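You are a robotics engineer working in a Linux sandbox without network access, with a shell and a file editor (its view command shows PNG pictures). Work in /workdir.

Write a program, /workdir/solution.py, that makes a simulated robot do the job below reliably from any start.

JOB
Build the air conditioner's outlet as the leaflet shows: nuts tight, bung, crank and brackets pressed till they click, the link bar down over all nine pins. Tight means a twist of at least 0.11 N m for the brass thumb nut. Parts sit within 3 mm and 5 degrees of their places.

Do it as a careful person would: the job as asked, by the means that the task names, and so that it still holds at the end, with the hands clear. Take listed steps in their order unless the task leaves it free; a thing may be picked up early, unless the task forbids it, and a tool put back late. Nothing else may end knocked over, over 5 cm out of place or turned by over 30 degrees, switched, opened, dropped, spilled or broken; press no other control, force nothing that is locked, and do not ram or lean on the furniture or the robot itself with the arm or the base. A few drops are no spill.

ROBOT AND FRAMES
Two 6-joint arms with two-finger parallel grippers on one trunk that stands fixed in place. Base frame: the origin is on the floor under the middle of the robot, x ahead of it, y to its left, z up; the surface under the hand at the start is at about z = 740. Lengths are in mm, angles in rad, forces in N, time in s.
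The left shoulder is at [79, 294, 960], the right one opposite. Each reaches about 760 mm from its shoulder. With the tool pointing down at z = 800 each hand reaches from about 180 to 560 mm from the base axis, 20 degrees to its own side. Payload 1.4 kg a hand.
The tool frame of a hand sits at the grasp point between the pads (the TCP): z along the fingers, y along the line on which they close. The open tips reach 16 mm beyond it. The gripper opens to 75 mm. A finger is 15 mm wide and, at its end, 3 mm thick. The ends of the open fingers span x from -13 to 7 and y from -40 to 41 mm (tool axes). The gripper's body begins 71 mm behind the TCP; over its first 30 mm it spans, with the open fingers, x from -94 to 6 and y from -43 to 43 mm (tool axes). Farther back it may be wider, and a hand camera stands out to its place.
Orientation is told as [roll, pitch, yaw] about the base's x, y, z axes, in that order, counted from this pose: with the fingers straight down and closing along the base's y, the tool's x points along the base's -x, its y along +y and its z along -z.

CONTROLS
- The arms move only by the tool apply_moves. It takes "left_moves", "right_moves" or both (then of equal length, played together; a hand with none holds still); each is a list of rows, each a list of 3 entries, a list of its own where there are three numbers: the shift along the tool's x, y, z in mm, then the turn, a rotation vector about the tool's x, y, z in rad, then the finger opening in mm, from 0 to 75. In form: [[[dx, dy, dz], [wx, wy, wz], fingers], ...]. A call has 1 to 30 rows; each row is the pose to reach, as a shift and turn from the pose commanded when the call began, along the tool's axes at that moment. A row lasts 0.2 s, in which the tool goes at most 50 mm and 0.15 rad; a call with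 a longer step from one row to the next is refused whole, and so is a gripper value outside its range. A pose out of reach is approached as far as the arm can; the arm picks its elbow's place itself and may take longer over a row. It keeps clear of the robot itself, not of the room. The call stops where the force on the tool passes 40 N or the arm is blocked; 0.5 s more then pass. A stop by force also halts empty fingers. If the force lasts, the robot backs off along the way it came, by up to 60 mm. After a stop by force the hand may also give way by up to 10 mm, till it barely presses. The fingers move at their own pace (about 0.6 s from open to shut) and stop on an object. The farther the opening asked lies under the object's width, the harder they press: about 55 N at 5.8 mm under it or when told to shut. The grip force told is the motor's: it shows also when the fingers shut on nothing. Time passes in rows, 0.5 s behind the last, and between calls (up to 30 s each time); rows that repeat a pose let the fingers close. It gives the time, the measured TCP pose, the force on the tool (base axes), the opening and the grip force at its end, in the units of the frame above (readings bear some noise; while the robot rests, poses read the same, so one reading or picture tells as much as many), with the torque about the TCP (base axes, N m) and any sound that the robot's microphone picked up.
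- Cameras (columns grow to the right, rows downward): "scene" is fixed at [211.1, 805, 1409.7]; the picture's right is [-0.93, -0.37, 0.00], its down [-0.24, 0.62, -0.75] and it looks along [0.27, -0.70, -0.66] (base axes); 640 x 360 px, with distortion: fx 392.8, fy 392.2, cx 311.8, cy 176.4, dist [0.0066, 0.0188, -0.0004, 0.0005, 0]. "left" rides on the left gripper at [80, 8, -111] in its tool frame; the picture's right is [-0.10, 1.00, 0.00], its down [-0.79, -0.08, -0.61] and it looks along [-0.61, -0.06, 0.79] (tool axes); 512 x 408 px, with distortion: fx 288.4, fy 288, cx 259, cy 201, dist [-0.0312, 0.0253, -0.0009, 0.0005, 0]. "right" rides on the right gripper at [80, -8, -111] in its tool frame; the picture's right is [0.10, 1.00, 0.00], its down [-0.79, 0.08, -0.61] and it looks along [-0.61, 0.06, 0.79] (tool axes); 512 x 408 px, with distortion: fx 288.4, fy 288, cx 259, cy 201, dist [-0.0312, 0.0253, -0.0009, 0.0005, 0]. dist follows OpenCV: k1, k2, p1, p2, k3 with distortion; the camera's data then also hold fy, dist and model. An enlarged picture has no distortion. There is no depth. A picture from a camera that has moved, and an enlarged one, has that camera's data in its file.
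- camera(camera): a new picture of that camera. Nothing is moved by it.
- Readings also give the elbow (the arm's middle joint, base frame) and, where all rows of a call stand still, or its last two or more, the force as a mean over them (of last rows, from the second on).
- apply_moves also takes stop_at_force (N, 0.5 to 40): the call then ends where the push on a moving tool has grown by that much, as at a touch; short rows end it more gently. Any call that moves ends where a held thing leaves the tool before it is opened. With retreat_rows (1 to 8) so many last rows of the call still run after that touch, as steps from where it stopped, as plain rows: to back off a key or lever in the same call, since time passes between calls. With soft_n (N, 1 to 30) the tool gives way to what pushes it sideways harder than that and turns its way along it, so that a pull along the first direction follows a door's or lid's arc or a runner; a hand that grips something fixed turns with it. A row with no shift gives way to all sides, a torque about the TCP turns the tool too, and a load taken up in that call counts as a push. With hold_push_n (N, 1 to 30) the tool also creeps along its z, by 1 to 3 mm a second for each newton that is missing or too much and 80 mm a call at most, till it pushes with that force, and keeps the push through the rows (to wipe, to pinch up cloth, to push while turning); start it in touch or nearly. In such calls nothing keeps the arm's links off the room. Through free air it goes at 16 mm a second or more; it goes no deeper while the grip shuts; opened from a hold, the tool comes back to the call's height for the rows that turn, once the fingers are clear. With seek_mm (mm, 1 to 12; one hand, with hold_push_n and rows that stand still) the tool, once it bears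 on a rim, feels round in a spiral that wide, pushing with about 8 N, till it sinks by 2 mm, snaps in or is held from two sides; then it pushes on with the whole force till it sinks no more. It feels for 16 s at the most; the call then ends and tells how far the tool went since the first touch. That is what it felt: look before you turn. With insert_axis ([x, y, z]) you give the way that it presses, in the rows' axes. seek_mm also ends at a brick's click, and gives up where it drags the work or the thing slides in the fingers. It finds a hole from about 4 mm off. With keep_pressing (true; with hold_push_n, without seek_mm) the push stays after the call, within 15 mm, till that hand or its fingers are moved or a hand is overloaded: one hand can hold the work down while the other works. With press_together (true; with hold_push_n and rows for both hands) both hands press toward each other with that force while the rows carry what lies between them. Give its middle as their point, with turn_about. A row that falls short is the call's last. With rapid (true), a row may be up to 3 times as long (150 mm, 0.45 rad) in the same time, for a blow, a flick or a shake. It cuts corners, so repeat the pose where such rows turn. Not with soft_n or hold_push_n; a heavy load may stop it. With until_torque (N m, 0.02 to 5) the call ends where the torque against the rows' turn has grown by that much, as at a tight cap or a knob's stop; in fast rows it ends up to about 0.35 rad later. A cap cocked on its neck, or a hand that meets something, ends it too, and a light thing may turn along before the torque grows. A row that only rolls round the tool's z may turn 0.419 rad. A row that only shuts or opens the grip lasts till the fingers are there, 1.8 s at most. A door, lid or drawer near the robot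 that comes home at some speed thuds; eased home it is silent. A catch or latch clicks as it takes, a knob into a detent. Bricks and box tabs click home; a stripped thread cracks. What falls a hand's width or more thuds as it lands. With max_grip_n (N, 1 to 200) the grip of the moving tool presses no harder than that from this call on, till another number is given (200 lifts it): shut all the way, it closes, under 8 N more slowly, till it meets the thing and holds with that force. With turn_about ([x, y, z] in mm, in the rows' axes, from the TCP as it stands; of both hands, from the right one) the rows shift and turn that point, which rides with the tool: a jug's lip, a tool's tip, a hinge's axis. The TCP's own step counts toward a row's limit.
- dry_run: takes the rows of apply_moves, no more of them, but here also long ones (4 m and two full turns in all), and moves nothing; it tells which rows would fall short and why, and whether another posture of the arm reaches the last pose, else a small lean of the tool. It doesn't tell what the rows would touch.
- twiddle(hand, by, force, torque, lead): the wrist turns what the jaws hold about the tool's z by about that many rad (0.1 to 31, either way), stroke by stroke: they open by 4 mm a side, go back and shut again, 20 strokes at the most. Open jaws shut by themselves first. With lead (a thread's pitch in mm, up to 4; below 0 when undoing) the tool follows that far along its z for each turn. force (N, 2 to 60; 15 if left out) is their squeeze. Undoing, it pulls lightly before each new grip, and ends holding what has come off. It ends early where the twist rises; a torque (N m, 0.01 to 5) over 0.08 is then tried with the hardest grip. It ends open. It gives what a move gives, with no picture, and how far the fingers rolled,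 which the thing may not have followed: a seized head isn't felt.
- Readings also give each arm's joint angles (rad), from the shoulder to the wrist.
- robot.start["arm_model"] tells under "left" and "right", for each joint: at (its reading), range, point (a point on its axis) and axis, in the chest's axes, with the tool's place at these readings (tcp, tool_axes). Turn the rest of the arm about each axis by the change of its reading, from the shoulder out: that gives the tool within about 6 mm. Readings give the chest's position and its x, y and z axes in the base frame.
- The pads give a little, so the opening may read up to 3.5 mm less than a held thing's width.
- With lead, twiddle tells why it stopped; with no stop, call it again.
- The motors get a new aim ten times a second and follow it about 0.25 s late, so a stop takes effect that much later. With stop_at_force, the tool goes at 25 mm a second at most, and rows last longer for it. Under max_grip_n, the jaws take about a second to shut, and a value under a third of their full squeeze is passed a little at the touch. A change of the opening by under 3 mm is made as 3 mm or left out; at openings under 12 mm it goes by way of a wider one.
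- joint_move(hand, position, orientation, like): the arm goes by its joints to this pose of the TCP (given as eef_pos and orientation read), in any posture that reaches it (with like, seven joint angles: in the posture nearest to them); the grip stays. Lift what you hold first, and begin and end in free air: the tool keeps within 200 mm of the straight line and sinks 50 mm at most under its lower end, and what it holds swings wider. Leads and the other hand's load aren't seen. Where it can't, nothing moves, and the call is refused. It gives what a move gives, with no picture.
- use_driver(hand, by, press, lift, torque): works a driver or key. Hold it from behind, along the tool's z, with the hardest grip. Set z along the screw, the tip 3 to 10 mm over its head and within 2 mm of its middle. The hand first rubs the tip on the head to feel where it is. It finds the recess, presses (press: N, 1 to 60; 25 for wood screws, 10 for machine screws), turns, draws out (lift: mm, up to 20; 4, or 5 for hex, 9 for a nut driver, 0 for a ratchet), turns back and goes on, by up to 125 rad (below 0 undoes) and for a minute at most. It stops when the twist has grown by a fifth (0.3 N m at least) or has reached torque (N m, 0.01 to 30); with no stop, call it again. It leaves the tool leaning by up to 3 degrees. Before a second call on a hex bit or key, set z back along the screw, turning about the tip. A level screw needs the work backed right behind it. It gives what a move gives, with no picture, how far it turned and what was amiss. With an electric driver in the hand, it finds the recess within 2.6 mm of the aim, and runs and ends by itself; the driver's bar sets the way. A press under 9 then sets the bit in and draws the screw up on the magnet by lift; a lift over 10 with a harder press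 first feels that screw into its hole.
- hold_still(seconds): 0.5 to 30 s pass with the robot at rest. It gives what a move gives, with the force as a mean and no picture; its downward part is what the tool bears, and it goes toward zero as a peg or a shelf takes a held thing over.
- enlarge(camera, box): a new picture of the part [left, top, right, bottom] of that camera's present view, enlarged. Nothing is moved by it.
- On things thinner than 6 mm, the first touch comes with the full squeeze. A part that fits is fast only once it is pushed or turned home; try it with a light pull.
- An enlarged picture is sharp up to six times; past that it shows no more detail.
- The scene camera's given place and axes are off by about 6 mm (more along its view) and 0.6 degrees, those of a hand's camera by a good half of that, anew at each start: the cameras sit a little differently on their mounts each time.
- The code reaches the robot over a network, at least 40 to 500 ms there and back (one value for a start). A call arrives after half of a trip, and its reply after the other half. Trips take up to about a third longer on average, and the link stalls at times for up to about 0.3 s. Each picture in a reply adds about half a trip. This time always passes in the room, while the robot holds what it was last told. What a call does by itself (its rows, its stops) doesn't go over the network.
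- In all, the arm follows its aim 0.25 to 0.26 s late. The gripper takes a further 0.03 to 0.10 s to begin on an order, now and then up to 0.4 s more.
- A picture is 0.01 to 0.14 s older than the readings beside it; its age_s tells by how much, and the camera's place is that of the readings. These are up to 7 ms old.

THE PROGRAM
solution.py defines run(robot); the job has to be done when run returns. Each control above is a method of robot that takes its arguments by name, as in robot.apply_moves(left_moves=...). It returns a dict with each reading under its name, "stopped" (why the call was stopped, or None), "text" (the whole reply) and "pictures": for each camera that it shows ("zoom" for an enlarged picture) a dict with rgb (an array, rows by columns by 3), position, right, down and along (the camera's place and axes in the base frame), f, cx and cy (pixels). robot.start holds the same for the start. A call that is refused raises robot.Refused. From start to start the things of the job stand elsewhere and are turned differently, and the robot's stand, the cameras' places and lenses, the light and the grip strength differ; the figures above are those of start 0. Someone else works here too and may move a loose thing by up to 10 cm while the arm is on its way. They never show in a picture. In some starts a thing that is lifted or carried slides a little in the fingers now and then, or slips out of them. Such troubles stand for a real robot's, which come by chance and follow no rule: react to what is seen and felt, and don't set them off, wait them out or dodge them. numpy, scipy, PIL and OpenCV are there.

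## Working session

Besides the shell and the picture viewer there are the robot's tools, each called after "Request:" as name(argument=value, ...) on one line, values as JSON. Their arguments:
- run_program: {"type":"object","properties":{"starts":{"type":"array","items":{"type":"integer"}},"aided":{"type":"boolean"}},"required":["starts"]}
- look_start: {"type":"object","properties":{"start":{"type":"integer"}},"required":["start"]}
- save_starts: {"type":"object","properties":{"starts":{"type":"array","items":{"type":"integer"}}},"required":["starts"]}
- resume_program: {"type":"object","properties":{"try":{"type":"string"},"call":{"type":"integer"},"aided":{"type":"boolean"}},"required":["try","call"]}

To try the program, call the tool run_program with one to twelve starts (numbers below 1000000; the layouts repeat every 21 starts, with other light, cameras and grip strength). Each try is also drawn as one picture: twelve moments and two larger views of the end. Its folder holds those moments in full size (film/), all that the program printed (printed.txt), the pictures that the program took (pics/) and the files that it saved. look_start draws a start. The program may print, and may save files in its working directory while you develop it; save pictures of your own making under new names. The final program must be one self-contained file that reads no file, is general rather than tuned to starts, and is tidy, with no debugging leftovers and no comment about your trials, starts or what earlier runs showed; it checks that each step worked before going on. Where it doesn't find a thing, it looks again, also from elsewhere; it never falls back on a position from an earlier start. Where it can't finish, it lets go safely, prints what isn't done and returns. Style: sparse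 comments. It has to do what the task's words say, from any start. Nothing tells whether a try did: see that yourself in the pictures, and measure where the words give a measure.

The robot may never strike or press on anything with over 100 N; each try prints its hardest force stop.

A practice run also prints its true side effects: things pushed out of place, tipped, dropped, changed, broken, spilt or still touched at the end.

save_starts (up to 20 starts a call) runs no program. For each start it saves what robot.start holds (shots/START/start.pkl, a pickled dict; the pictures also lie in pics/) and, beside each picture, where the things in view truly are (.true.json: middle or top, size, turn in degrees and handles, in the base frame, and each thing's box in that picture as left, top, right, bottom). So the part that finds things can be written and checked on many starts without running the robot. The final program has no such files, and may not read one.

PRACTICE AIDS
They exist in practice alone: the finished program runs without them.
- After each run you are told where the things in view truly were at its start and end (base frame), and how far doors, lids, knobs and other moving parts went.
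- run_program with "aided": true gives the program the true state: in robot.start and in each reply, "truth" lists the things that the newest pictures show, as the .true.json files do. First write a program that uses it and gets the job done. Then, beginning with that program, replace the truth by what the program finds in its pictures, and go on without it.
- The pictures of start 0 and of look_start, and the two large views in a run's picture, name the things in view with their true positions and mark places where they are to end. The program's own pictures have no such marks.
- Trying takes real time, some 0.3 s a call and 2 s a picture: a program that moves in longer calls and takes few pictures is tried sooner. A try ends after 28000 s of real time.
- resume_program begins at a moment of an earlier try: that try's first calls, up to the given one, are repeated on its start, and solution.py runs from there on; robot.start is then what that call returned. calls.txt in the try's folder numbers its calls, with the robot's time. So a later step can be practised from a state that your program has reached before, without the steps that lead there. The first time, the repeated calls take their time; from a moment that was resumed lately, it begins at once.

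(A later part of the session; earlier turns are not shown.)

Request:
run_program(starts=[0,1,5,6,8,9,10,11,12,13,14,16])

```text
start 0: the program ran to its end; ended at 1637 s after 620 calls; force stops 0; side effects: none; picture: runs/037_start0/film.png
truly, at the start (base frame, mm): air outlet base middle [519.0, 47.0, 759.0], turned -87.0 degrees; vane middle [681.0, 448.0, 774.0], turned 61.0 degrees; vane middle [334.0, 307.0, 778.0], turned -87.0 degrees; vane middle [277.0, 450.0, 774.0], turned 156.0 degrees; vane middle [384.0, 417.0, 774.0], turned -97.0 degrees; vane middle [476.0, 422.0, 774.0], turned 94.0 degrees; vane middle [270.0, 368.0, 774.0], turned 17.0 degrees; vane middle [572.0, 362.0, 778.0], turned -87.0 degrees; vane middle [730.0, 205.0, 774.0], turned 142.0 degrees; swing motor middle [297.0, -333.0, 755.0], turned -46.0 degrees; link bar middle [306.0, 65.0, 763.0], turned -94.0 degrees; louvre middle [378.0, 60.0, 763.0], turned -94.0 degrees; drain bung middle [480.0, -325.0, 749.0], turned 137.0 degrees; brass thumb nut middle [250.0, 75.0, 747.0], turned -150.0 degrees; brass thumb nut middle [623.0, -145.0, 747.0], turned 91.0 degrees; louvre bracket middle [627.0, -97.0, 746.0], turned -72.0 degrees
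truly, at the end (base frame, mm): air outlet base middle [518.0, 47.0, 759.0], turned -87.0 degrees; vane middle [681.0, 448.0, 774.0], turned 61.0 degrees; vane middle [277.0, 450.0, 774.0], turned 156.0 degrees; vane middle [384.0, 417.0, 774.0], turned -97.0 degrees; vane middle [476.0, 422.0, 774.0], turned 94.0 degrees; vane middle [270.0, 368.0, 774.0], turned 17.0 degrees; vane middle [572.0, 362.0, 778.0], turned -87.0 degrees; vane middle [730.0, 205.0, 774.0], turned 142.0 degrees; swing motor middle [539.0, -111.0, 759.0], turned -87.0 degrees; drain bung middle [480.0, -325.0, 749.0], turned 137.0 degrees; brass thumb nut middle [250.0, 75.0, 747.0], turned -150.0 degrees; brass thumb nut middle [623.0, -145.0, 747.0], turned 91.0 degrees; louvre bracket middle [469.0, 239.0, 762.0], turned -87.0 degrees; louvre bracket middle [495.0, 192.0, 760.0], turned -87.0 degrees; crank middle [419.0, -333.0, 746.0], turned 102.0 degrees; regulator knob middle [308.0, 592.0, 757.0], turned -90.0 degrees
again: the motor has slipped out of the fingers
again: the bracket has slipped out of the fingers
again: the bracket is not where it seemed to be
again: the bracket is not where it seemed to be
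again: the bracket is not where it seemed to be
again: the bracket is not where it seemed to be
again: the bracket is not where it seemed to be
again: the bracket is not where it seemed to be
again: the bracket is not where it seemed to be
again: the bracket is not where it seemed to be
again: the bracket is not where it seemed to be
GAVE UP the bracket could not be fitted
not done: bung
not done: nut
not done: nut
not done: crank
not done: vane
not done: vane
not done: vane
not done: vane
not done: vane
not done: vane
not done: vane
not done: vane
not done: link bar
not done: bracket
not done: louvre

start 1: the program ran to its end; ended at 1058 s after 492 calls; force stops 0; side effects: none; picture: runs/037_start1/film.png
truly, at the start (base frame, mm): air outlet base middle [476.0, 100.0, 759.0], turned -90.0 degrees; vane middle [197.0, 376.0, 774.0], turned 48.0 degrees; vane middle [263.0, 511.0, 774.0], turned -168.0 degrees; vane middle [408.0, 532.0, 774.0], turned -53.0 degrees; vane middle [594.0, 266.0, 774.0], turned 128.0 degrees; vane middle [473.0, 544.0, 774.0], turned -166.0 degrees; vane middle [325.0, 531.0, 774.0], turned 13.0 degrees; vane middle [612.0, 364.0, 774.0], turned -116.0 degrees; vane middle [518.0, 378.0, 778.0], turned -90.0 degrees; swing motor middle [591.0, -148.0, 755.0], turned -120.0 degrees; link bar middle [283.0, 106.0, 763.0], turned -88.0 degrees; louvre middle [356.0, 109.0, 763.0], turned -88.0 degrees; drain bung middle [399.0, -277.0, 749.0], turned -98.0 degrees; brass thumb nut middle [481.0, -186.0, 762.0], turned 169.0 degrees; brass thumb nut middle [311.0, -156.0, 762.0], turned -171.0 degrees; louvre bracket middle [302.0, -291.0, 746.0], turned 61.0 degrees
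truly, at the end (base frame, mm): air outlet base middle [476.0, 101.0, 759.0], turned -90.0 degrees; vane middle [197.0, 376.0, 774.0], turned 48.0 degrees; vane middle [263.0, 511.0, 774.0], turned -168.0 degrees; vane middle [408.0, 532.0, 774.0], turned -53.0 degrees; vane middle [594.0, 266.0, 774.0], turned 128.0 degrees; vane middle [473.0, 544.0, 774.0], turned -166.0 degrees; vane middle [325.0, 531.0, 774.0], turned 13.0 degrees; vane middle [612.0, 364.0, 774.0], turned -116.0 degrees; vane middle [518.0, 378.0, 778.0], turned -90.0 degrees; swing motor middle [488.0, -58.0, 759.0], turned -91.0 degrees; link bar middle [283.0, 106.0, 763.0], turned -88.0 degrees; louvre middle [356.0, 109.0, 763.0], turned -87.0 degrees; drain bung middle [399.0, -277.0, 749.0], turned -98.0 degrees; brass thumb nut middle [481.0, -186.0, 762.0], turned 169.0 degrees; brass thumb nut middle [311.0, -156.0, 762.0], turned -171.0 degrees; louvre bracket middle [438.0, 296.0, 762.0], turned 90.0 degrees
again: the motor has slipped out of the fingers
again: the bracket has slipped out of the fingers
again: the bracket has slipped out of the fingers
not done: bung
not done: nut
not done: nut
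not done: crank
not done: vane
not done: vane
not done: vane
not done: vane
not done: vane
not done: vane
not done: vane
not done: vane
not done: link bar
not done: louvre

start 5: the program ran to its end; ended at 2030 s after 810 calls; force stops 0; side effects: none; picture: runs/037_start5/film.png
truly, at the start (base frame, mm): air outlet base middle [501.0, 59.0, 759.0], turned -96.0 degrees; vane middle [309.0, 457.0, 774.0], turned -47.0 degrees; vane middle [201.0, 201.0, 774.0], turned 0.0 degrees; vane middle [251.0, 260.0, 774.0], turned -79.0 degrees; vane middle [586.0, 436.0, 774.0], turned -81.0 degrees; vane middle [222.0, 460.0, 774.0], turned -19.0 degrees; vane middle [441.0, 462.0, 774.0], turned 143.0 degrees; vane middle [517.0, 362.0, 778.0], turned -90.0 degrees; vane middle [517.0, 318.0, 778.0], turned -90.0 degrees; swing motor middle [296.0, -328.0, 755.0], turned 31.0 degrees; link bar middle [252.0, 29.0, 763.0], turned -88.0 degrees; louvre middle [325.0, 32.0, 763.0], turned -88.0 degrees; drain bung middle [205.0, -94.0, 749.0], turned 86.0 degrees; brass thumb nut middle [588.0, -261.0, 747.0], turned -126.0 degrees; brass thumb nut middle [434.0, -314.0, 747.0], turned 134.0 degrees; louvre bracket middle [379.0, -170.0, 746.0], turned 110.0 degrees
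truly, at the end (base frame, mm): air outlet base middle [500.0, 59.0, 759.0], turned -96.0 degrees; vane middle [309.0, 457.0, 774.0], turned -47.0 degrees; vane middle [586.0, 436.0, 774.0], turned -81.0 degrees; vane middle [222.0, 460.0, 774.0], turned -19.0 degrees; vane middle [517.0, 362.0, 778.0], turned -90.0 degrees; vane middle [517.0, 318.0, 778.0], turned -90.0 degrees; swing motor middle [512.0, -105.0, 757.0], turned -119.0 degrees; link bar middle [252.0, 29.0, 763.0], turned -88.0 degrees; louvre middle [325.0, 32.0, 763.0], turned -88.0 degrees; drain bung middle [205.0, -94.0, 749.0], turned 86.0 degrees; brass thumb nut middle [588.0, -261.0, 747.0], turned -126.0 degrees; brass thumb nut middle [434.0, -314.0, 747.0], turned 134.0 degrees; louvre bracket middle [440.0, -131.0, 762.0], turned 84.0 degrees; crank middle [368.0, -261.0, 761.0], turned 29.0 degrees; regulator knob middle [258.0, 592.0, 757.0], turned -90.0 degrees; fuse cap middle [300.0, 592.0, 759.0], turned -90.0 degrees
again: the motor has slipped out of the fingers
again: no motor is to be seen
again: no motor is to be seen
again: no motor is to be seen
again: no motor is to be seen
again: no motor is to be seen
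again: no motor is to be seen
again: no motor is to be seen
again: no motor is to be seen
GAVE UP the motor could not be fitted
again: the bracket has slipped out of the fingers
again: the bracket is not where it seemed to be
again: the bracket has slipped out of the fingers
not done: bung
not done: motor
not done: nut
not done: nut
not done: crank
not done: vane
not done: vane
not done: vane
not done: vane
not done: vane
not done: vane
not done: vane
not done: vane
not done: link bar
not done: louvre

start 6: the program ran to its end; ended at 806 s after 423 calls; force stops 0; side effects: none; picture: runs/037_start6/film.png
truly, at the start (base frame, mm): air outlet base middle [503.0, -26.0, 759.0], turned -90.0 degrees; vane middle [260.0, 269.0, 774.0], turned 151.0 degrees; vane middle [313.0, 402.0, 774.0], turned 60.0 degrees; vane middle [432.0, 423.0, 774.0], turned -72.0 degrees; vane middle [518.0, 440.0, 774.0], turned 50.0 degrees; vane middle [497.0, 379.0, 774.0], turned 102.0 degrees; vane middle [611.0, 167.0, 774.0], turned 26.0 degrees; vane middle [626.0, -41.0, 774.0], turned -29.0 degrees; vane middle [607.0, 433.0, 774.0], turned 110.0 degrees; swing motor middle [627.0, -125.0, 755.0], turned 55.0 degrees; link bar middle [289.0, 17.0, 763.0], turned -89.0 degrees; louvre middle [362.0, 18.0, 763.0], turned -89.0 degrees; drain bung middle [304.0, -211.0, 749.0], turned -128.0 degrees; brass thumb nut middle [391.0, -251.0, 747.0], turned -124.0 degrees; brass thumb nut middle [385.0, -410.0, 747.0], turned 50.0 degrees; louvre bracket middle [642.0, -274.0, 746.0], turned 94.0 degrees
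truly, at the end (base frame, mm): air outlet base middle [504.0, -23.0, 759.0], turned -90.0 degrees; vane middle [260.0, 269.0, 774.0], turned 151.0 degrees; vane middle [313.0, 402.0, 774.0], turned 60.0 degrees; vane middle [432.0, 423.0, 774.0], turned -72.0 degrees; vane middle [518.0, 440.0, 774.0], turned 50.0 degrees; vane middle [497.0, 379.0, 774.0], turned 102.0 degrees; vane middle [611.0, 167.0, 774.0], turned 26.0 degrees; vane middle [626.0, -41.0, 774.0], turned -29.0 degrees; vane middle [607.0, 433.0, 774.0], turned 110.0 degrees; swing motor middle [518.0, -181.0, 759.0], turned -90.0 degrees; link bar middle [289.0, 17.0, 763.0], turned -89.0 degrees; louvre middle [362.0, 18.0, 763.0], turned -89.0 degrees; drain bung middle [304.0, -211.0, 749.0], turned -128.0 degrees; brass thumb nut middle [391.0, -251.0, 747.0], turned -124.0 degrees; brass thumb nut middle [385.0, -410.0, 747.0], turned 50.0 degrees; louvre bracket middle [464.0, 171.0, 762.0], turned -90.0 degrees
again: the motor has slipped out of the fingers
again: the motor has slipped out of the fingers
again: the bracket has slipped out of the fingers
again: the bracket has slipped out of the fingers
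not done: bung
not done: nut
not done: nut
not done: crank
not done: vane
not done: vane
not done: vane
not done: vane
not done: vane
not done: vane
not done: vane
not done: vane
not done: link bar
not done: louvre

start 8: the program ran to its end; ended at 699 s after 337 calls; force stops 0; side effects: none; picture: runs/037_start8/film.png
truly, at the start (base frame, mm): air outlet base middle [472.0, 30.0, 759.0], turned -88.0 degrees; vane middle [272.0, 462.0, 774.0], turned -134.0 degrees; vane middle [217.0, 97.0, 774.0], turned 12.0 degrees; vane middle [582.0, 216.0, 774.0], turned -162.0 degrees; vane middle [342.0, 466.0, 774.0], turned -168.0 degrees; vane middle [604.0, 457.0, 774.0], turned -149.0 degrees; vane middle [535.0, 457.0, 774.0], turned -161.0 degrees; vane middle [215.0, 218.0, 774.0], turned -11.0 degrees; vane middle [610.0, 360.0, 774.0], turned 152.0 degrees; swing motor middle [234.0, -189.0, 755.0], turned 165.0 degrees; link bar middle [266.0, 50.0, 763.0], turned -90.0 degrees; louvre middle [339.0, 50.0, 763.0], turned -90.0 degrees; drain bung middle [570.0, -57.0, 749.0], turned -141.0 degrees; brass thumb nut middle [587.0, -8.0, 747.0], turned -6.0 degrees; brass thumb nut middle [471.0, -210.0, 762.0], turned -104.0 degrees; louvre bracket middle [240.0, -349.0, 746.0], turned 114.0 degrees
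truly, at the end (base frame, mm): air outlet base middle [472.0, 29.0, 759.0], turned -88.0 degrees; vane middle [272.0, 462.0, 774.0], turned -134.0 degrees; vane middle [217.0, 97.0, 774.0], turned 12.0 degrees; vane middle [582.0, 216.0, 774.0], turned -162.0 degrees; vane middle [342.0, 466.0, 774.0], turned -168.0 degrees; vane middle [604.0, 457.0, 774.0], turned -149.0 degrees; vane middle [535.0, 457.0, 774.0], turned -161.0 degrees; vane middle [215.0, 218.0, 774.0], turned -11.0 degrees; vane middle [610.0, 360.0, 774.0], turned 152.0 degrees; swing motor middle [491.0, -129.0, 759.0], turned -88.0 degrees; link bar middle [265.0, 50.0, 763.0], turned -90.0 degrees; louvre middle [346.0, 47.0, 763.0], turned -93.0 degrees; drain bung middle [570.0, -57.0, 749.0], turned -141.0 degrees; brass thumb nut middle [587.0, -8.0, 747.0], turned -6.0 degrees; brass thumb nut middle [471.0, -210.0, 762.0], turned -104.0 degrees; louvre bracket middle [426.0, 223.0, 762.0], turned 92.0 degrees
again: the motor has slipped out of the fingers
again: the bracket has slipped out of the fingers
again: the bracket has slipped out of the fingers
not done: bung
not done: nut
not done: nut
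not done: crank
not done: vane
not done: vane
not done: vane
not done: vane
not done: vane
not done: vane
not done: vane
not done: vane
not done: link bar
not done: louvre

start 9: the program ran to its end; ended at 2543 s after 1371 calls; force stops 0; side effects: none; picture: runs/037_start9/film.png
truly, at the start (base frame, mm): air outlet base middle [509.0, 117.0, 759.0], turned -90.0 degrees; vane middle [510.0, 530.0, 774.0], turned -155.0 degrees; vane middle [435.0, 524.0, 774.0], turned -8.0 degrees; vane middle [355.0, 547.0, 774.0], turned 132.0 degrees; vane middle [694.0, 414.0, 774.0], turned -8.0 degrees; vane middle [488.0, 416.0, 778.0], turned -91.0 degrees; vane middle [588.0, 510.0, 774.0], turned -103.0 degrees; vane middle [568.0, 414.0, 778.0], turned -91.0 degrees; vane middle [567.0, 370.0, 778.0], turned -91.0 degrees; swing motor middle [674.0, -161.0, 755.0], turned -125.0 degrees; link bar middle [287.0, 71.0, 763.0], turned -92.0 degrees; louvre middle [360.0, 69.0, 763.0], turned -92.0 degrees; drain bung middle [251.0, -218.0, 749.0], turned 37.0 degrees; brass thumb nut middle [620.0, -40.0, 747.0], turned 145.0 degrees; brass thumb nut middle [532.0, -310.0, 747.0], turned 175.0 degrees; louvre bracket middle [475.0, -123.0, 746.0], turned 177.0 degrees
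truly, at the end (base frame, mm): air outlet base middle [508.0, 113.0, 759.0], turned -91.0 degrees; vane middle [510.0, 530.0, 774.0], turned -155.0 degrees; vane middle [435.0, 524.0, 774.0], turned -8.0 degrees; vane middle [355.0, 547.0, 774.0], turned 132.0 degrees; vane middle [694.0, 414.0, 774.0], turned -8.0 degrees; vane middle [488.0, 416.0, 778.0], turned -91.0 degrees; vane middle [588.0, 510.0, 774.0], turned -103.0 degrees; vane middle [568.0, 414.0, 778.0], turned -91.0 degrees; vane middle [567.0, 370.0, 778.0], turned -91.0 degrees; swing motor middle [649.0, -100.0, 754.0], turned -102.0 degrees; link bar middle [287.0, 71.0, 763.0], turned -92.0 degrees; louvre middle [360.0, 69.0, 763.0], turned -92.0 degrees; drain bung middle [551.0, 132.0, 754.0], turned -144.0 degrees; brass thumb nut middle [518.0, -19.0, 770.0], turned 160.0 degrees; brass thumb nut middle [517.0, -71.0, 770.0], turned 102.0 degrees; louvre bracket middle [475.0, -124.0, 746.0], turned 178.0 degrees
again: the bung has slipped out of the fingers
again: the bung does not get to its place as it is held
again: the motor has slipped out of the fingers
again: no motor is to be seen
again: no motor is to be seen
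again: no motor is to be seen
again: the motor is not where it seemed to be
again: the motor is not where it seemed to be
again: the motor is not where it seemed to be
again: no motor is to be seen
again: no motor is to be seen
GAVE UP the motor could not be fitted
again: the nut has slipped out of the fingers
again: the crank has slipped out of the fingers
again: the crank does not sit in its place
again: the crank does not sit in its place
again: the crank is not where it seemed to be
again: the crank does not sit in its place
again: the crank is not where it seemed to be
again: the crank does not sit in its place
again: the crank is not where it seemed to be
again: the crank does not sit in its place
GAVE UP the crank could not be fitted
not done: motor
not done: crank
not done: vane
not done: vane
not done: vane
not done: vane
not done: vane
not done: vane
not done: vane
not done: vane
not done: link bar
not done: bracket
not done: bracket
not done: louvre

start 10: the program ran to its end; ended at 1675 s after 808 calls; force stops 0; side effects: none; picture: runs/037_start10/film.png
truly, at the start (base frame, mm): air outlet base middle [469.0, -39.0, 759.0], turned -90.0 degrees; vane middle [394.0, 402.0, 774.0], turned 81.0 degrees; vane middle [263.0, 365.0, 774.0], turned 18.0 degrees; vane middle [220.0, 133.0, 774.0], turned -170.0 degrees; vane middle [357.0, 218.0, 778.0], turned -90.0 degrees; vane middle [335.0, 366.0, 774.0], turned -173.0 degrees; vane middle [396.0, 331.0, 774.0], turned -151.0 degrees; vane middle [581.0, 225.0, 774.0], turned 9.0 degrees; vane middle [642.0, 359.0, 774.0], turned -86.0 degrees; swing motor middle [421.0, -342.0, 759.0], turned -85.0 degrees; link bar middle [271.0, -48.0, 763.0], turned -88.0 degrees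; louvre middle [344.0, -45.0, 763.0], turned -88.0 degrees; drain bung middle [322.0, -438.0, 749.0], turned -94.0 degrees; brass thumb nut middle [242.0, -399.0, 762.0], turned 65.0 degrees; brass thumb nut middle [368.0, -368.0, 762.0], turned 89.0 degrees; louvre bracket middle [611.0, -365.0, 746.0], turned -177.0 degrees
truly, at the end (base frame, mm): air outlet base middle [474.0, -39.0, 759.0], turned -89.0 degrees; vane middle [394.0, 402.0, 774.0], turned 81.0 degrees; vane middle [220.0, 133.0, 774.0], turned -170.0 degrees; vane middle [357.0, 218.0, 778.0], turned -90.0 degrees; vane middle [335.0, 366.0, 774.0], turned -173.0 degrees; vane middle [396.0, 331.0, 774.0], turned -151.0 degrees; vane middle [581.0, 225.0, 774.0], turned 9.0 degrees; vane middle [642.0, 359.0, 774.0], turned -86.0 degrees; swing motor middle [489.0, -197.0, 759.0], turned -90.0 degrees; link bar middle [271.0, -48.0, 763.0], turned -88.0 degrees; louvre middle [344.0, -45.0, 763.0], turned -88.0 degrees; drain bung middle [516.0, -19.0, 754.0], turned 1.0 degrees; brass thumb nut middle [489.0, -223.0, 770.0], turned -32.0 degrees; brass thumb nut middle [488.0, -171.0, 770.0], turned -146.0 degrees; louvre bracket middle [611.0, -365.0, 746.0], turned -177.0 degrees; louvre bracket middle [645.0, -276.0, 746.0], turned -98.0 degrees
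again: the bung is not where it seemed to be
again: the bung has slipped out of the fingers
again: the nut has slipped out of the fingers
again: the nut has slipped out of the fingers
again: the crank has slipped out of the fingers
not done: vane
not done: vane
not done: vane
not done: vane
not done: vane
not done: vane
not done: vane
not done: vane
not done: link bar
not done: bracket
not done: bracket
not done: louvre

start 11: the program ran to its end; ended at 951 s after 455 calls; force stops 0; side effects: none; picture: runs/037_start11/film.png
truly, at the start (base frame, mm): air outlet base middle [470.0, 51.0, 759.0], turned -92.0 degrees; vane middle [249.0, 351.0, 778.0], turned -89.0 degrees; vane middle [372.0, 468.0, 774.0], turned -176.0 degrees; vane middle [568.0, 466.0, 774.0], turned -78.0 degrees; vane middle [268.0, 465.0, 774.0], turned 40.0 degrees; vane middle [409.0, 354.0, 778.0], turned -89.0 degrees; vane middle [582.0, 362.0, 774.0], turned -126.0 degrees; vane middle [575.0, 161.0, 774.0], turned -5.0 degrees; vane middle [320.0, 449.0, 774.0], turned -167.0 degrees; swing motor middle [219.0, -309.0, 755.0], turned -162.0 degrees; link bar middle [265.0, 35.0, 763.0], turned -89.0 degrees; louvre middle [338.0, 36.0, 763.0], turned -89.0 degrees; drain bung middle [213.0, -231.0, 749.0], turned 1.0 degrees; brass thumb nut middle [394.0, -350.0, 747.0], turned -176.0 degrees; brass thumb nut middle [208.0, -100.0, 747.0], turned -100.0 degrees; louvre bracket middle [608.0, -306.0, 746.0], turned 99.0 degrees
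truly, at the end (base frame, mm): air outlet base middle [470.0, 51.0, 759.0], turned -92.0 degrees; vane middle [481.0, 36.0, 777.0], turned -92.0 degrees; vane middle [481.0, 76.0, 777.0], turned -92.0 degrees; vane middle [478.0, -44.0, 777.0], turned -92.0 degrees; vane middle [479.0, -4.0, 777.0], turned -92.0 degrees; vane middle [484.0, 156.0, 777.0], turned -92.0 degrees; vane middle [485.0, 196.0, 777.0], turned -92.0 degrees; vane middle [483.0, 116.0, 777.0], turned -92.0 degrees; vane middle [486.0, 236.0, 777.0], turned -91.0 degrees; swing motor middle [219.0, -309.0, 755.0], turned -162.0 degrees; link bar middle [265.0, 35.0, 763.0], turned -89.0 degrees; louvre middle [338.0, 36.0, 763.0], turned -89.0 degrees; drain bung middle [213.0, -231.0, 749.0], turned 1.0 degrees; brass thumb nut middle [394.0, -350.0, 747.0], turned -176.0 degrees; louvre bracket middle [608.0, -306.0, 746.0], turned 99.0 degrees; louvre bracket middle [595.0, -127.0, 746.0], turned 171.0 degrees
again: the vane has slipped out of the fingers
again: the vane has slipped out of the fingers
again: the vane has slipped out of the fingers
not done: bung
not done: motor
not done: nut
not done: nut
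not done: crank
not done: link bar
not done: bracket
not done: bracket
not done: louvre

start 12: the program ran to its end; ended at 1639 s after 713 calls; force stops 0; side effects: none; picture: runs/037_start12/film.png
truly, at the start (base frame, mm): air outlet base middle [539.0, 119.0, 759.0], turned -89.0 degrees; vane middle [242.0, 278.0, 774.0], turned -27.0 degrees; vane middle [231.0, 141.0, 774.0], turned -157.0 degrees; vane middle [357.0, 412.0, 778.0], turned -90.0 degrees; vane middle [600.0, 372.0, 774.0], turned 168.0 degrees; vane middle [454.0, 471.0, 774.0], turned 49.0 degrees; vane middle [283.0, 513.0, 774.0], turned -111.0 degrees; vane middle [641.0, 441.0, 774.0], turned -17.0 degrees; vane middle [695.0, 420.0, 774.0], turned 156.0 degrees; swing motor middle [686.0, -253.0, 755.0], turned -77.0 degrees; link bar middle [324.0, 102.0, 763.0], turned -94.0 degrees; louvre middle [397.0, 97.0, 763.0], turned -94.0 degrees; drain bung middle [592.0, -278.0, 749.0], turned 50.0 degrees; brass thumb nut middle [542.0, -150.0, 762.0], turned 3.0 degrees; brass thumb nut middle [350.0, -304.0, 747.0], turned -1.0 degrees; louvre bracket middle [248.0, -280.0, 746.0], turned -1.0 degrees
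truly, at the end (base frame, mm): air outlet base middle [515.0, 118.0, 759.0], turned -89.0 degrees; vane middle [355.0, -178.0, 760.0], turned 164.0 degrees; vane middle [523.0, 264.0, 777.0], turned -89.0 degrees; vane middle [525.0, 183.0, 777.0], turned -89.0 degrees; vane middle [600.0, 372.0, 774.0], turned 168.0 degrees; vane middle [523.0, 303.0, 777.0], turned -89.0 degrees; vane middle [524.0, 223.0, 777.0], turned -89.0 degrees; vane middle [641.0, 441.0, 774.0], turned -17.0 degrees; vane middle [695.0, 420.0, 774.0], turned 156.0 degrees; swing motor middle [686.0, -253.0, 755.0], turned -77.0 degrees; link bar middle [324.0, 102.0, 763.0], turned -94.0 degrees; louvre middle [398.0, 97.0, 763.0], turned -94.0 degrees; drain bung middle [592.0, -278.0, 749.0], turned 50.0 degrees; brass thumb nut middle [541.0, -150.0, 762.0], turned 3.0 degrees; brass thumb nut middle [350.0, -304.0, 747.0], turned -1.0 degrees; louvre bracket middle [472.0, 312.0, 762.0], turned 91.0 degrees
again: the vane has slipped out of the fingers
again: the vane has slipped out of the fingers
again: the vane is not where it seemed to be
again: the bracket has slipped out of the fingers
again: the bracket has slipped out of the fingers
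not done: bung
not done: motor
not done: nut
not done: nut
not done: crank
not done: vane
not done: vane
not done: vane
not done: vane
not done: link bar
not done: louvre

start 13: the program ran to its end; ended at 657 s after 306 calls; force stops 0; side effects: none; picture: runs/037_start13/film.png
truly, at the start (base frame, mm): air outlet base middle [504.0, -15.0, 759.0], turned -90.0 degrees; vane middle [315.0, 434.0, 774.0], turned -170.0 degrees; vane middle [261.0, 322.0, 774.0], turned -18.0 degrees; vane middle [407.0, 312.0, 778.0], turned -90.0 degrees; vane middle [261.0, 211.0, 774.0], turned 102.0 degrees; vane middle [697.0, 334.0, 774.0], turned -127.0 degrees; vane middle [506.0, 399.0, 774.0], turned 108.0 degrees; vane middle [360.0, 405.0, 774.0], turned 159.0 degrees; vane middle [631.0, 76.0, 774.0], turned -6.0 degrees; swing motor middle [716.0, -298.0, 755.0], turned 61.0 degrees; link bar middle [313.0, 20.0, 763.0], turned -90.0 degrees; louvre middle [386.0, 20.0, 763.0], turned -90.0 degrees; drain bung middle [636.0, -237.0, 749.0], turned -63.0 degrees; brass thumb nut middle [541.0, -386.0, 747.0], turned 122.0 degrees; brass thumb nut middle [273.0, -307.0, 747.0], turned -42.0 degrees; louvre bracket middle [257.0, -165.0, 746.0], turned 132.0 degrees
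truly, at the end (base frame, mm): air outlet base middle [504.0, -15.0, 759.0], turned -90.0 degrees; vane middle [513.0, 170.0, 777.0], turned -90.0 degrees; vane middle [514.0, 130.0, 777.0], turned -89.0 degrees; vane middle [515.0, 90.0, 777.0], turned -89.0 degrees; vane middle [261.0, 211.0, 774.0], turned 102.0 degrees; vane middle [697.0, 334.0, 774.0], turned -127.0 degrees; vane middle [515.0, 50.0, 777.0], turned -90.0 degrees; swing motor middle [716.0, -298.0, 755.0], turned 61.0 degrees; link bar middle [313.0, 20.0, 763.0], turned -90.0 degrees; louvre middle [386.0, 20.0, 763.0], turned -90.0 degrees; drain bung middle [546.0, 6.0, 754.0], turned -75.0 degrees; brass thumb nut middle [541.0, -386.0, 747.0], turned 122.0 degrees; brass thumb nut middle [273.0, -307.0, 747.0], turned -42.0 degrees; louvre bracket middle [257.0, -165.0, 746.0], turned 132.0 degrees; louvre bracket middle [318.0, -407.0, 746.0], turned -119.0 degrees; crank middle [459.0, -368.0, 746.0], turned 117.0 degrees
again: the bung has slipped out of the fingers
again: the vane has slipped out of the fingers
not done: motor
not done: nut
not done: nut
not done: crank
not done: vane
not done: vane
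not done: vane
not done: vane
not done: link bar
not done: bracket
not done: bracket
not done: louvre

start 14: the program ran to its end; ended at 848 s after 390 calls; force stops 0; side effects: none; picture: runs/037_start14/film.png
truly, at the start (base frame, mm): air outlet base middle [526.0, 100.0, 759.0], turned -90.0 degrees; vane middle [262.0, 274.0, 774.0], turned 24.0 degrees; vane middle [259.0, 179.0, 774.0], turned 37.0 degrees; vane middle [300.0, 399.0, 774.0], turned 178.0 degrees; vane middle [379.0, 468.0, 774.0], turned 72.0 degrees; vane middle [532.0, 545.0, 774.0], turned 22.0 degrees; vane middle [522.0, 358.0, 778.0], turned -88.0 degrees; vane middle [619.0, 522.0, 774.0], turned -59.0 degrees; vane middle [602.0, 361.0, 778.0], turned -88.0 degrees; swing motor middle [554.0, -187.0, 759.0], turned -91.0 degrees; link bar middle [316.0, 100.0, 763.0], turned -90.0 degrees; louvre middle [389.0, 100.0, 763.0], turned -90.0 degrees; drain bung middle [389.0, -281.0, 749.0], turned 122.0 degrees; brass thumb nut middle [584.0, -279.0, 747.0], turned 157.0 degrees; brass thumb nut middle [472.0, -283.0, 747.0], turned 138.0 degrees; louvre bracket middle [626.0, 71.0, 746.0], turned 40.0 degrees
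truly, at the end (base frame, mm): air outlet base middle [526.0, 100.0, 759.0], turned -90.0 degrees; vane middle [300.0, 399.0, 774.0], turned 178.0 degrees; vane middle [379.0, 468.0, 774.0], turned 72.0 degrees; vane middle [532.0, 545.0, 774.0], turned 22.0 degrees; vane middle [522.0, 358.0, 778.0], turned -88.0 degrees; vane middle [619.0, 522.0, 774.0], turned -59.0 degrees; vane middle [602.0, 361.0, 778.0], turned -88.0 degrees; swing motor middle [554.0, -187.0, 759.0], turned -91.0 degrees; link bar middle [315.0, 100.0, 763.0], turned -90.0 degrees; louvre middle [487.0, 99.0, 768.0], turned -90.0 degrees; drain bung middle [389.0, -281.0, 749.0], turned 122.0 degrees; brass thumb nut middle [584.0, -279.0, 747.0], turned 157.0 degrees; brass thumb nut middle [472.0, -283.0, 747.0], turned 138.0 degrees; louvre bracket middle [487.0, 295.0, 762.0], turned -90.0 degrees; crank middle [349.0, -151.0, 754.0], turned 21.0 degrees; regulator knob middle [308.0, 642.0, 757.0], turned -90.0 degrees
again: the bracket has slipped out of the fingers
again: the bracket has slipped out of the fingers
again: the louvre has slipped out of the fingers
not done: bung
not done: motor
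not done: nut
not done: nut
not done: crank
not done: vane
not done: vane
not done: vane
not done: vane
not done: vane
not done: vane
not done: vane
not done: vane
not done: link bar

start 16: the program ran to its end; ended at 1142 s after 698 calls; force stops 0; side effects: none; picture: runs/037_start16/film.png
truly, at the start (base frame, mm): air outlet base middle [516.0, 69.0, 759.0], turned -90.0 degrees; vane middle [252.0, 58.0, 774.0], turned 6.0 degrees; vane middle [319.0, 480.0, 774.0], turned 120.0 degrees; vane middle [407.0, 362.0, 778.0], turned -90.0 degrees; vane middle [382.0, 451.0, 774.0], turned 173.0 degrees; vane middle [472.0, 469.0, 774.0], turned -154.0 degrees; vane middle [487.0, 318.0, 778.0], turned -90.0 degrees; vane middle [660.0, 398.0, 774.0], turned -12.0 degrees; vane middle [667.0, 463.0, 774.0], turned 45.0 degrees; swing motor middle [365.0, -329.0, 755.0], turned -71.0 degrees; link bar middle [317.0, 70.0, 763.0], turned -90.0 degrees; louvre middle [390.0, 69.0, 763.0], turned -90.0 degrees; drain bung middle [444.0, -169.0, 749.0], turned -124.0 degrees; brass thumb nut middle [653.0, -284.0, 747.0], turned -17.0 degrees; louvre bracket middle [718.0, -298.0, 746.0], turned 138.0 degrees; louvre bracket middle [622.0, -46.0, 746.0], turned -122.0 degrees
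truly, at the end (base frame, mm): air outlet base middle [515.0, 69.0, 759.0], turned -90.0 degrees; vane middle [527.0, -25.0, 777.0], turned -90.0 degrees; vane middle [527.0, 254.0, 777.0], turned -90.0 degrees; vane middle [527.0, 175.0, 778.0], turned -90.0 degrees; vane middle [527.0, 54.0, 777.0], turned -90.0 degrees; vane middle [527.0, 214.0, 778.0], turned -90.0 degrees; vane middle [527.0, 134.0, 777.0], turned -90.0 degrees; vane middle [527.0, 14.0, 777.0], turned -90.0 degrees; vane middle [527.0, 94.0, 777.0], turned -90.0 degrees; swing motor middle [528.0, -89.0, 759.0], turned -89.0 degrees; link bar middle [546.0, 83.0, 805.0], turned -90.0 degrees; louvre middle [390.0, 69.0, 763.0], turned -90.0 degrees; brass thumb nut middle [653.0, -284.0, 747.0], turned -17.0 degrees; brass thumb nut middle [484.0, -215.0, 762.0], turned -157.0 degrees; louvre bracket middle [718.0, -298.0, 746.0], turned 138.0 degrees; louvre bracket middle [622.0, -46.0, 746.0], turned -122.0 degrees
again: the motor has slipped out of the fingers
again: the crank has slipped out of the fingers
again: the vane does not get to its place as it is held
again: the vane does not get to its place as it is held
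again: the link bar has slipped out of the fingers
not done: bung
not done: nut
not done: nut
not done: bracket
not done: bracket
not done: louvre
```

```bash
cd /workdir; for s in 0 5 9 14; do echo "== $s"; grep -n "DROP\|examine\|PRINT\|search\|measure\| carry" runs/037_start$s/out.txt | grep -v "not done" | cut -c1-190 | head -42; done
```

```text
== 0
58: 135 c55   examine motor True [ 295.  -337.4  740. ] y-47 t0 w1.47
59: 135 c55  carry motor right w28.2 cost2.5 from [ 294.9 -337.4  759.5] y133 t0 to [ 537.9 -113.8  763.2] y93 t0 base
68: 163 c69 DROP motor [ 515.9 -121.6  821.4] y-87 t0 on base [164.8  -9.4  97.1]
70: 166 c71 PRINT again: the motor has slipped out of the fingers
71: 166 c71  search motor
80: 201 c78   examine motor True [ 519.4 -123.2  744.2] y49 t0 w1.21
84: 222 c81  carry motor right w4.8 cost5.1 from [ 519.6 -126.4  783.8] y93 t10 to [ 535.8 -111.4  783.3] y-42 t10 base
112: 268 c106  measure motor [158.3  12.3   3.9] [ 0.5 -0.5  0.3] ray [1.9 1.8 9.6] base [517.8  43.5] -87.4
120: 280 c110   examine bracket True [ 631.8 -116.3  746. ] y-125 t90 w1.39
121: 280 c110  carry bracket right w35.0 cost19.1 from [ 615.5 -103.3  761.2] y-162 t30 to [ 436.6 -248.   776. ] y180 t30 table
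142: 336 c133   examine bracket True [ 448.4 -263.8  760.9] y-120 t90 w1.50
143: 336 c133  carry bracket right w30.0 cost11.3 from [ 448.2 -227.1  772.1] y-90 t40 to [488.   57.1 780.7] y-90 t50 table
163: 391 c159   examine bracket True [489.3  66.7 744.2] y90 t0 w1.08
166: 406 c162  carry bracket left w30.0 cost2.5 from [489.1  66.7 780.7] y90 t0 to [469.3 236.7 780.9] y93 t0 base
176: 440 c177 DROP bracket [475.9 191.7 803.7] y93 t0 on base [-149.8  -34.5   81.5]
178: 444 c179 PRINT again: the bracket has slipped out of the fingers
179: 444 c179  search bracket
188: 472 c188   examine bracket True [ 588.6 -340.9  745.9] y146 t89 w1.45
189: 472 c188  carry bracket right w30.0 cost16.9 from [ 603.6 -345.   760.1] y164 t21 to [ 448.  -246.2  775. ] y90 t20 table
210: 528 c211   examine bracket True [ 442.3 -229.6  761. ] y160 t90 w1.52
211: 528 c211  carry bracket right w30.0 cost11.6 from [ 443.  -265.6  772.7] y91 t35 to [484.   56.3 779.8] y-90 t55 table
231: 579 c235   examine bracket True [484.   68.3 744.2] y90 t0 w1.08
234: 597 c238  carry bracket left w30.0 cost2.8 from [483.6  69.7 780.7] y90 t10 to [469.3 238.1 780.7] y93 t10 base
273: 659 c275  measure bracket [-195.5  -38.6    4.7] [   0.6    0.9 -179.6] ray [-5.1  0.   8.6] base [517.9  45.9] -87.0
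277: 659 c275  search bracket
332: 783 c326   examine bracket False [495.3 252.5 758.9] y-24 t90 w0.00
336: 798 c329   examine bracket False [495.3 252.5 758.9] y-24 t90 w0.00
340: 816 c332   examine bracket False [495.3 252.5 758.9] y-24 t90 w0.00
345: 834 c335   examine bracket False [495.3 252.5 758.9] y-24 t90 w0.00
347: 834 c335 PRINT again: the bracket is not where it seemed to be
348: 834 c335  search bracket
354: 864 c341   examine bracket False [472.9 187.2 758.7] y100 t90 w0.00
359: 880 c344   examine bracket False [472.9 187.2 758.7] y100 t90 w0.00
363: 899 c347   examine bracket False [472.9 187.2 758.7] y100 t90 w0.00
367: 918 c350   examine bracket False [472.9 187.2 758.7] y100 t90 w0.00
369: 918 c350 PRINT again: the bracket is not where it seemed to be
370: 918 c350  search bracket
379: 950 c358   examine bracket False [753.9 142.3 739.9] y91 t0 w0.00
382: 960 c362   examine bracket False [753.9 142.3 739.9] y91 t0 w0.00
386: 970 c366   examine bracket False [753.9 142.3 739.9] y91 t0 w0.00
390: 984 c370   examine bracket False [753.9 142.3 739.9] y91 t0 w0.00
392: 984 c370 PRINT again: the bracket is not where it seemed to be
== 5
58: 122 c55   examine motor True [ 295. -327.  740.] y31 t0 w1.50
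59: 122 c55  carry motor right w28.1 cost2.8 from [ 295.6 -326.2  763.5] y-129 t0 to [495.1 -99.1 767. ] y104 t0 base
68: 146 c68 DROP motor [500.9 -99.5 806.4] y-96 t0 on base [158.7  19.2  82.4]
70: 149 c70 PRINT again: the motor has slipped out of the fingers
71: 149 c70  search motor
125: 288 c122 PRINT again: no motor is to be seen
126: 288 c122  search motor
182: 440 c174 PRINT again: no motor is to be seen
183: 440 c174  search motor
238: 583 c226 PRINT again: no motor is to be seen
239: 583 c226  search motor
295: 719 c278 PRINT again: no motor is to be seen
296: 719 c278  search motor
350: 860 c330 PRINT again: no motor is to be seen
351: 860 c330  search motor
407:1006 c382 PRINT again: no motor is to be seen
408:1006 c382  search motor
463:1148 c434 PRINT again: no motor is to be seen
464:1148 c434  search motor
520:1282 c486 PRINT again: no motor is to be seen
521:1282 c486 PRINT GAVE UP the motor could not be fitted
527:1294 c490   examine bracket True [ 371.7 -151.8  746. ] y-153 t90 w1.45
528:1294 c490  carry bracket right w30.0 cost17.1 from [ 380.9 -177.4  757.5] y-70 t45 to [ 316.  -279.5  782.3] y90 t45 table
549:1340 c515   examine bracket True [ 315.9 -265.6  755. ] y90 t0 w1.47
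550:1340 c515  carry bracket left w30.0 cost6.8 from [ 315.9 -260.   789.5] y90 t40 to [479.9 253.1 778.8] y-96 t40 base
560:1382 c534 DROP bracket [448.3 206.7 808.5] y-96 t0 on base [-139.9  -65.7   86.5]
562:1385 c536 PRINT again: the bracket has slipped out of the fingers
563:1385 c536  search bracket
571:1409 c543   examine bracket False [ 523.1 -165.1  745.3] y23 t90 w0.00
575:1423 c547   examine bracket False [ 523.1 -165.1  745.3] y23 t90 w0.00
579:1439 c551   examine bracket False [ 523.1 -165.1  745.3] y23 t90 w0.00
583:1456 c555   examine bracket False [ 523.1 -165.1  745.3] y23 t90 w0.00
585:1456 c555 PRINT again: the bracket is not where it seemed to be
586:1456 c555  search bracket
602:1525 c572   examine bracket True [ 537.4 -348.8  745.8] y-159 t89 w1.51
603:1525 c572  carry bracket right w30.0 cost16.1 from [ 552.2 -335.6  760.6] y-139 t1 to [ 476.  -274.5  775.6] y90 t0 table
624:1594 c599   examine bracket True [ 474.9 -252.8  761. ] y-172 t90 w1.52
625:1594 c599  carry bracket right w30.0 cost11.4 from [ 475.  -280.6  771.9] y90 t40 to [462.5  58.5 771.5] y-120 t50 table
645:1645 c625   examine bracket True [467.4  66.3 744.2] y59 t0 w1.29
646:1645 c625  carry bracket left w30.0 cost2.5 from [467.3  66.3 780.7] y-121 t0 to [480.9 258.5 780.7] y84 t0 base
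689:1712 c665  measure bracket [-195.7  -38.6    5.1] [0.8 1.  0.3] ray [-4.   0.   9.2] base [498.4  62. ] -96.2
697:1718 c669   examine bracket True [429.6 240.8 745.8] y-115 t90 w1.45
== 9
58: 122 c56   examine bung True [ 247.1 -220.2  740. ] y-0 t0 w1.54
59: 122 c56  carry bung left w17.0 cost5.5 from [ 246.2 -216.9  767.1] y105 t20 to [548.2 134.9 772.5] y165 t20 base
68: 143 c69 DROP bung [548.6 128.7 811.2] y60 t0 on base [-14.5  38.9  80.8]
70: 146 c71 PRINT again: the bung has slipped out of the fingers
71: 146 c71  search bung
77: 151 c77   examine bung True [553.7 127.5 744.7] y0 t0 w1.53
78: 151 c77  carry bung left w17.0 cost7.0 from [551.7 127.6 772.3] y-180 t20 to [549.1 135.2 773. ] y165 t20 base
98: 178 c95 PRINT again: the bung does not get to its place as it is held
103: 182 c99   examine bung True [306.2 318.5 740. ] y0 t0 w1.52
104: 182 c99  carry bung left w17.0 cost4.6 from [307.2 318.5 766. ] y-180 t0 to [551.1 135.4 771.1] y-90 t0 base
142: 218 c132  measure bung [-19.7  42.2   6.3] [  0.2   0.2 180. ] ray [ 4.2 -0.   9.1] base [509.9 114.6] -90.1
149: 232 c138   examine motor True [ 673.8 -167.8  739.9] y-126 t0 w1.23
152: 238 c141  carry motor right w28.1 cost5.4 from [ 669.3 -171.3  760.9] y-135 t40 to [521.4 -50.8 764.6] y-100 t40 base
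161: 259 c154 DROP motor [585.5 -95.9 796.9] y-90 t0 on base [210.1  75.9  73. ]
163: 262 c156 PRINT again: the motor has slipped out of the fingers
164: 262 c156  search motor
219: 370 c208 PRINT again: no motor is to be seen
220: 370 c208  search motor
275: 487 c260 PRINT again: no motor is to be seen
276: 487 c260  search motor
330: 596 c312 PRINT again: no motor is to be seen
331: 596 c312  search motor
387: 712 c368   examine motor False [767.  -88.9 772.9] y-16 t20 w0.00
390: 720 c372   examine motor False [767.  -88.9 772.9] y-16 t20 w0.00
393: 726 c375   examine motor False [767.  -88.9 772.9] y-16 t20 w0.00
397: 742 c379   examine motor False [767.  -88.9 772.9] y164 t20 w0.00
399: 742 c379 PRINT again: the motor is not where it seemed to be
400: 742 c379  search motor
405: 766 c387   examine motor False [655.1 -79.8 740.7] y61 t16 w0.00
409: 777 c391   examine motor False [655.1 -79.8 740.7] y-119 t16 w0.00
412: 788 c395   examine motor False [655.1 -79.8 740.7] y61 t16 w0.00
416: 809 c401   examine motor False [655.1 -79.8 740.7] y61 t16 w0.00
418: 809 c401 PRINT again: the motor is not where it seemed to be
419: 809 c401  search motor
431: 874 c420 PRINT again: the motor is not where it seemed to be
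432: 874 c420  search motor
491:1008 c483 PRINT again: no motor is to be seen
492:1008 c483  search motor
551:1151 c543 PRINT again: no motor is to be seen
552:1151 c543 PRINT GAVE UP the motor could not be fitted
557:1157 c547   examine nut True [619.8 -42.3 740.1] y-0 t0 w1.45
558:1157 c547  carry nut right w19.8 cost5.4 from [612.8 -44.2 760.1] y-165 t40 to [516.8 -22.5 782.7] y-135 t40 base
== 14
58: 136 c56   examine bracket True [644.9  85.7 745.9] y109 t90 w0.00
61: 142 c59  carry bracket left w37.3 cost21.2 from [620.1  70.2 760.7] y-170 t40 to [494.  263.1 763.6] y90 t40 table
82: 203 c83   examine bracket True [503.8 235.5 750. ] y115 t90 w1.55
83: 203 c83  carry bracket left w30.0 cost12.5 from [485.5 267.5 763.2] y120 t50 to [336.5  61.4 784.2] y30 t40 table
103: 259 c106   examine bracket True [348.6  68.6 747.6] y30 t0 w1.49
104: 259 c106  carry bracket left w30.0 cost2.5 from [348.6  68.6 784.1] y-150 t0 to [489.5 293.9 780.5] y90 t0 base
113: 286 c119 DROP bracket [464.1 232.  781.5] y-90 t0 on base [-133.1  -64.3   59.6]
115: 290 c121 PRINT again: the bracket has slipped out of the fingers
116: 290 c121  search bracket
124: 300 c127   examine bracket False [429.5 234.1 752.3] y-97 t25 w1.00
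129: 308 c130   examine bracket True [460.3 230.5 750. ] y89 t66 w1.00
133: 315 c133  carry bracket left w11.8 cost9.4 from [431.8 231.2 780.8] y179 t37 to [496.  234.9 781.8] y90 t30 table
154: 358 c155   examine bracket True [497.7 249.8 744.2] y0 t0 w1.42
155: 358 c155  carry bracket left w30.0 cost2.8 from [496.2 249.8 780.6] y-180 t10 to [489.3 295.4 780.3] y90 t10 base
194: 414 c190  measure bracket [-195.6  -38.6    4.7] [0.6 1.  0.3] ray [-5.2  0.1  8.6] base [527.2 100.2] -90.1
202: 426 c196   examine bracket True [ 338.3 -319.3  745.9] y-125 t90 w1.45
203: 426 c196  carry bracket right w30.0 cost11.7 from [ 329.7 -283.4  756.8] y103 t50 to [ 430.6 -281.4  776.9] y60 t40 table
224: 474 c219   examine bracket True [ 433.9 -267.7  740. ] y61 t0 w1.50
225: 474 c219  carry bracket right w30.0 cost2.5 from [ 433.8 -267.7  776.5] y-119 t0 to [489. -96. 781.] y90 t0 base
234: 499 c231 DROP bracket [ 474.1 -137.4  786.9] y-90 t0 on base [236.4 -53.9  64.5]
236: 503 c233 PRINT again: the bracket has slipped out of the fingers
237: 503 c233  search bracket
245: 514 c239   examine bracket True [ 463.2 -125.7  754.3] y121 t89 w1.00
250: 519 c242  carry bracket right w35.0 cost19.4 from [ 477.5 -116.8  774.9] y122 t4 to [482.3  68.  763.8] y-180 t40 table
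270: 584 c265   examine bracket True [499.3  48.1 749.8] y-141 t89 w1.38
271: 584 c265  carry bracket left w30.0 cost12.1 from [499.5  84.9 760.9] y89 t49 to [338.6  62.6 784.4] y30 t40 table
292: 651 c290   examine bracket True [349.1  68.3 747.5] y30 t0 w1.49
293: 651 c290  carry bracket right w30.0 cost2.8 from [347.9  67.7 783.9] y-150 t10 to [489.  -97.7 780.9] y-90 t10 base
331: 708 c326  measure bracket [195.8 -38.6   5.1] [  0.6  -1.  179.7] ray [5.2 0.  8.6] base [527.3  97.9] -89.9
343: 727 c334  carry louvre left w42.0 cost2.5 from [391.3  98.5 769.1] y90 t1 to [489.1  98.8 775.8] y90 t0 base
352: 753 c348 DROP louvre [463.6 108.3 818.8] y90 t0 on base [ -9.6 -64.5  83.7]
354: 757 c350 PRINT again: the louvre has slipped out of the fingers
355: 757 c350  search louvre
371: 792 c361  carry louvre left w42.0 cost4.2 from [444.2 109.7 765. ] y89 t12 to [489.2  99.  781.7] y90 t10 base
402: 839 c389  measure louvre [  1.4 -37.2  29.5] [   2.1    0.1 -180. ] ray [-6.7 -3.6  6.5] base [528.   99.1] -89.8
```

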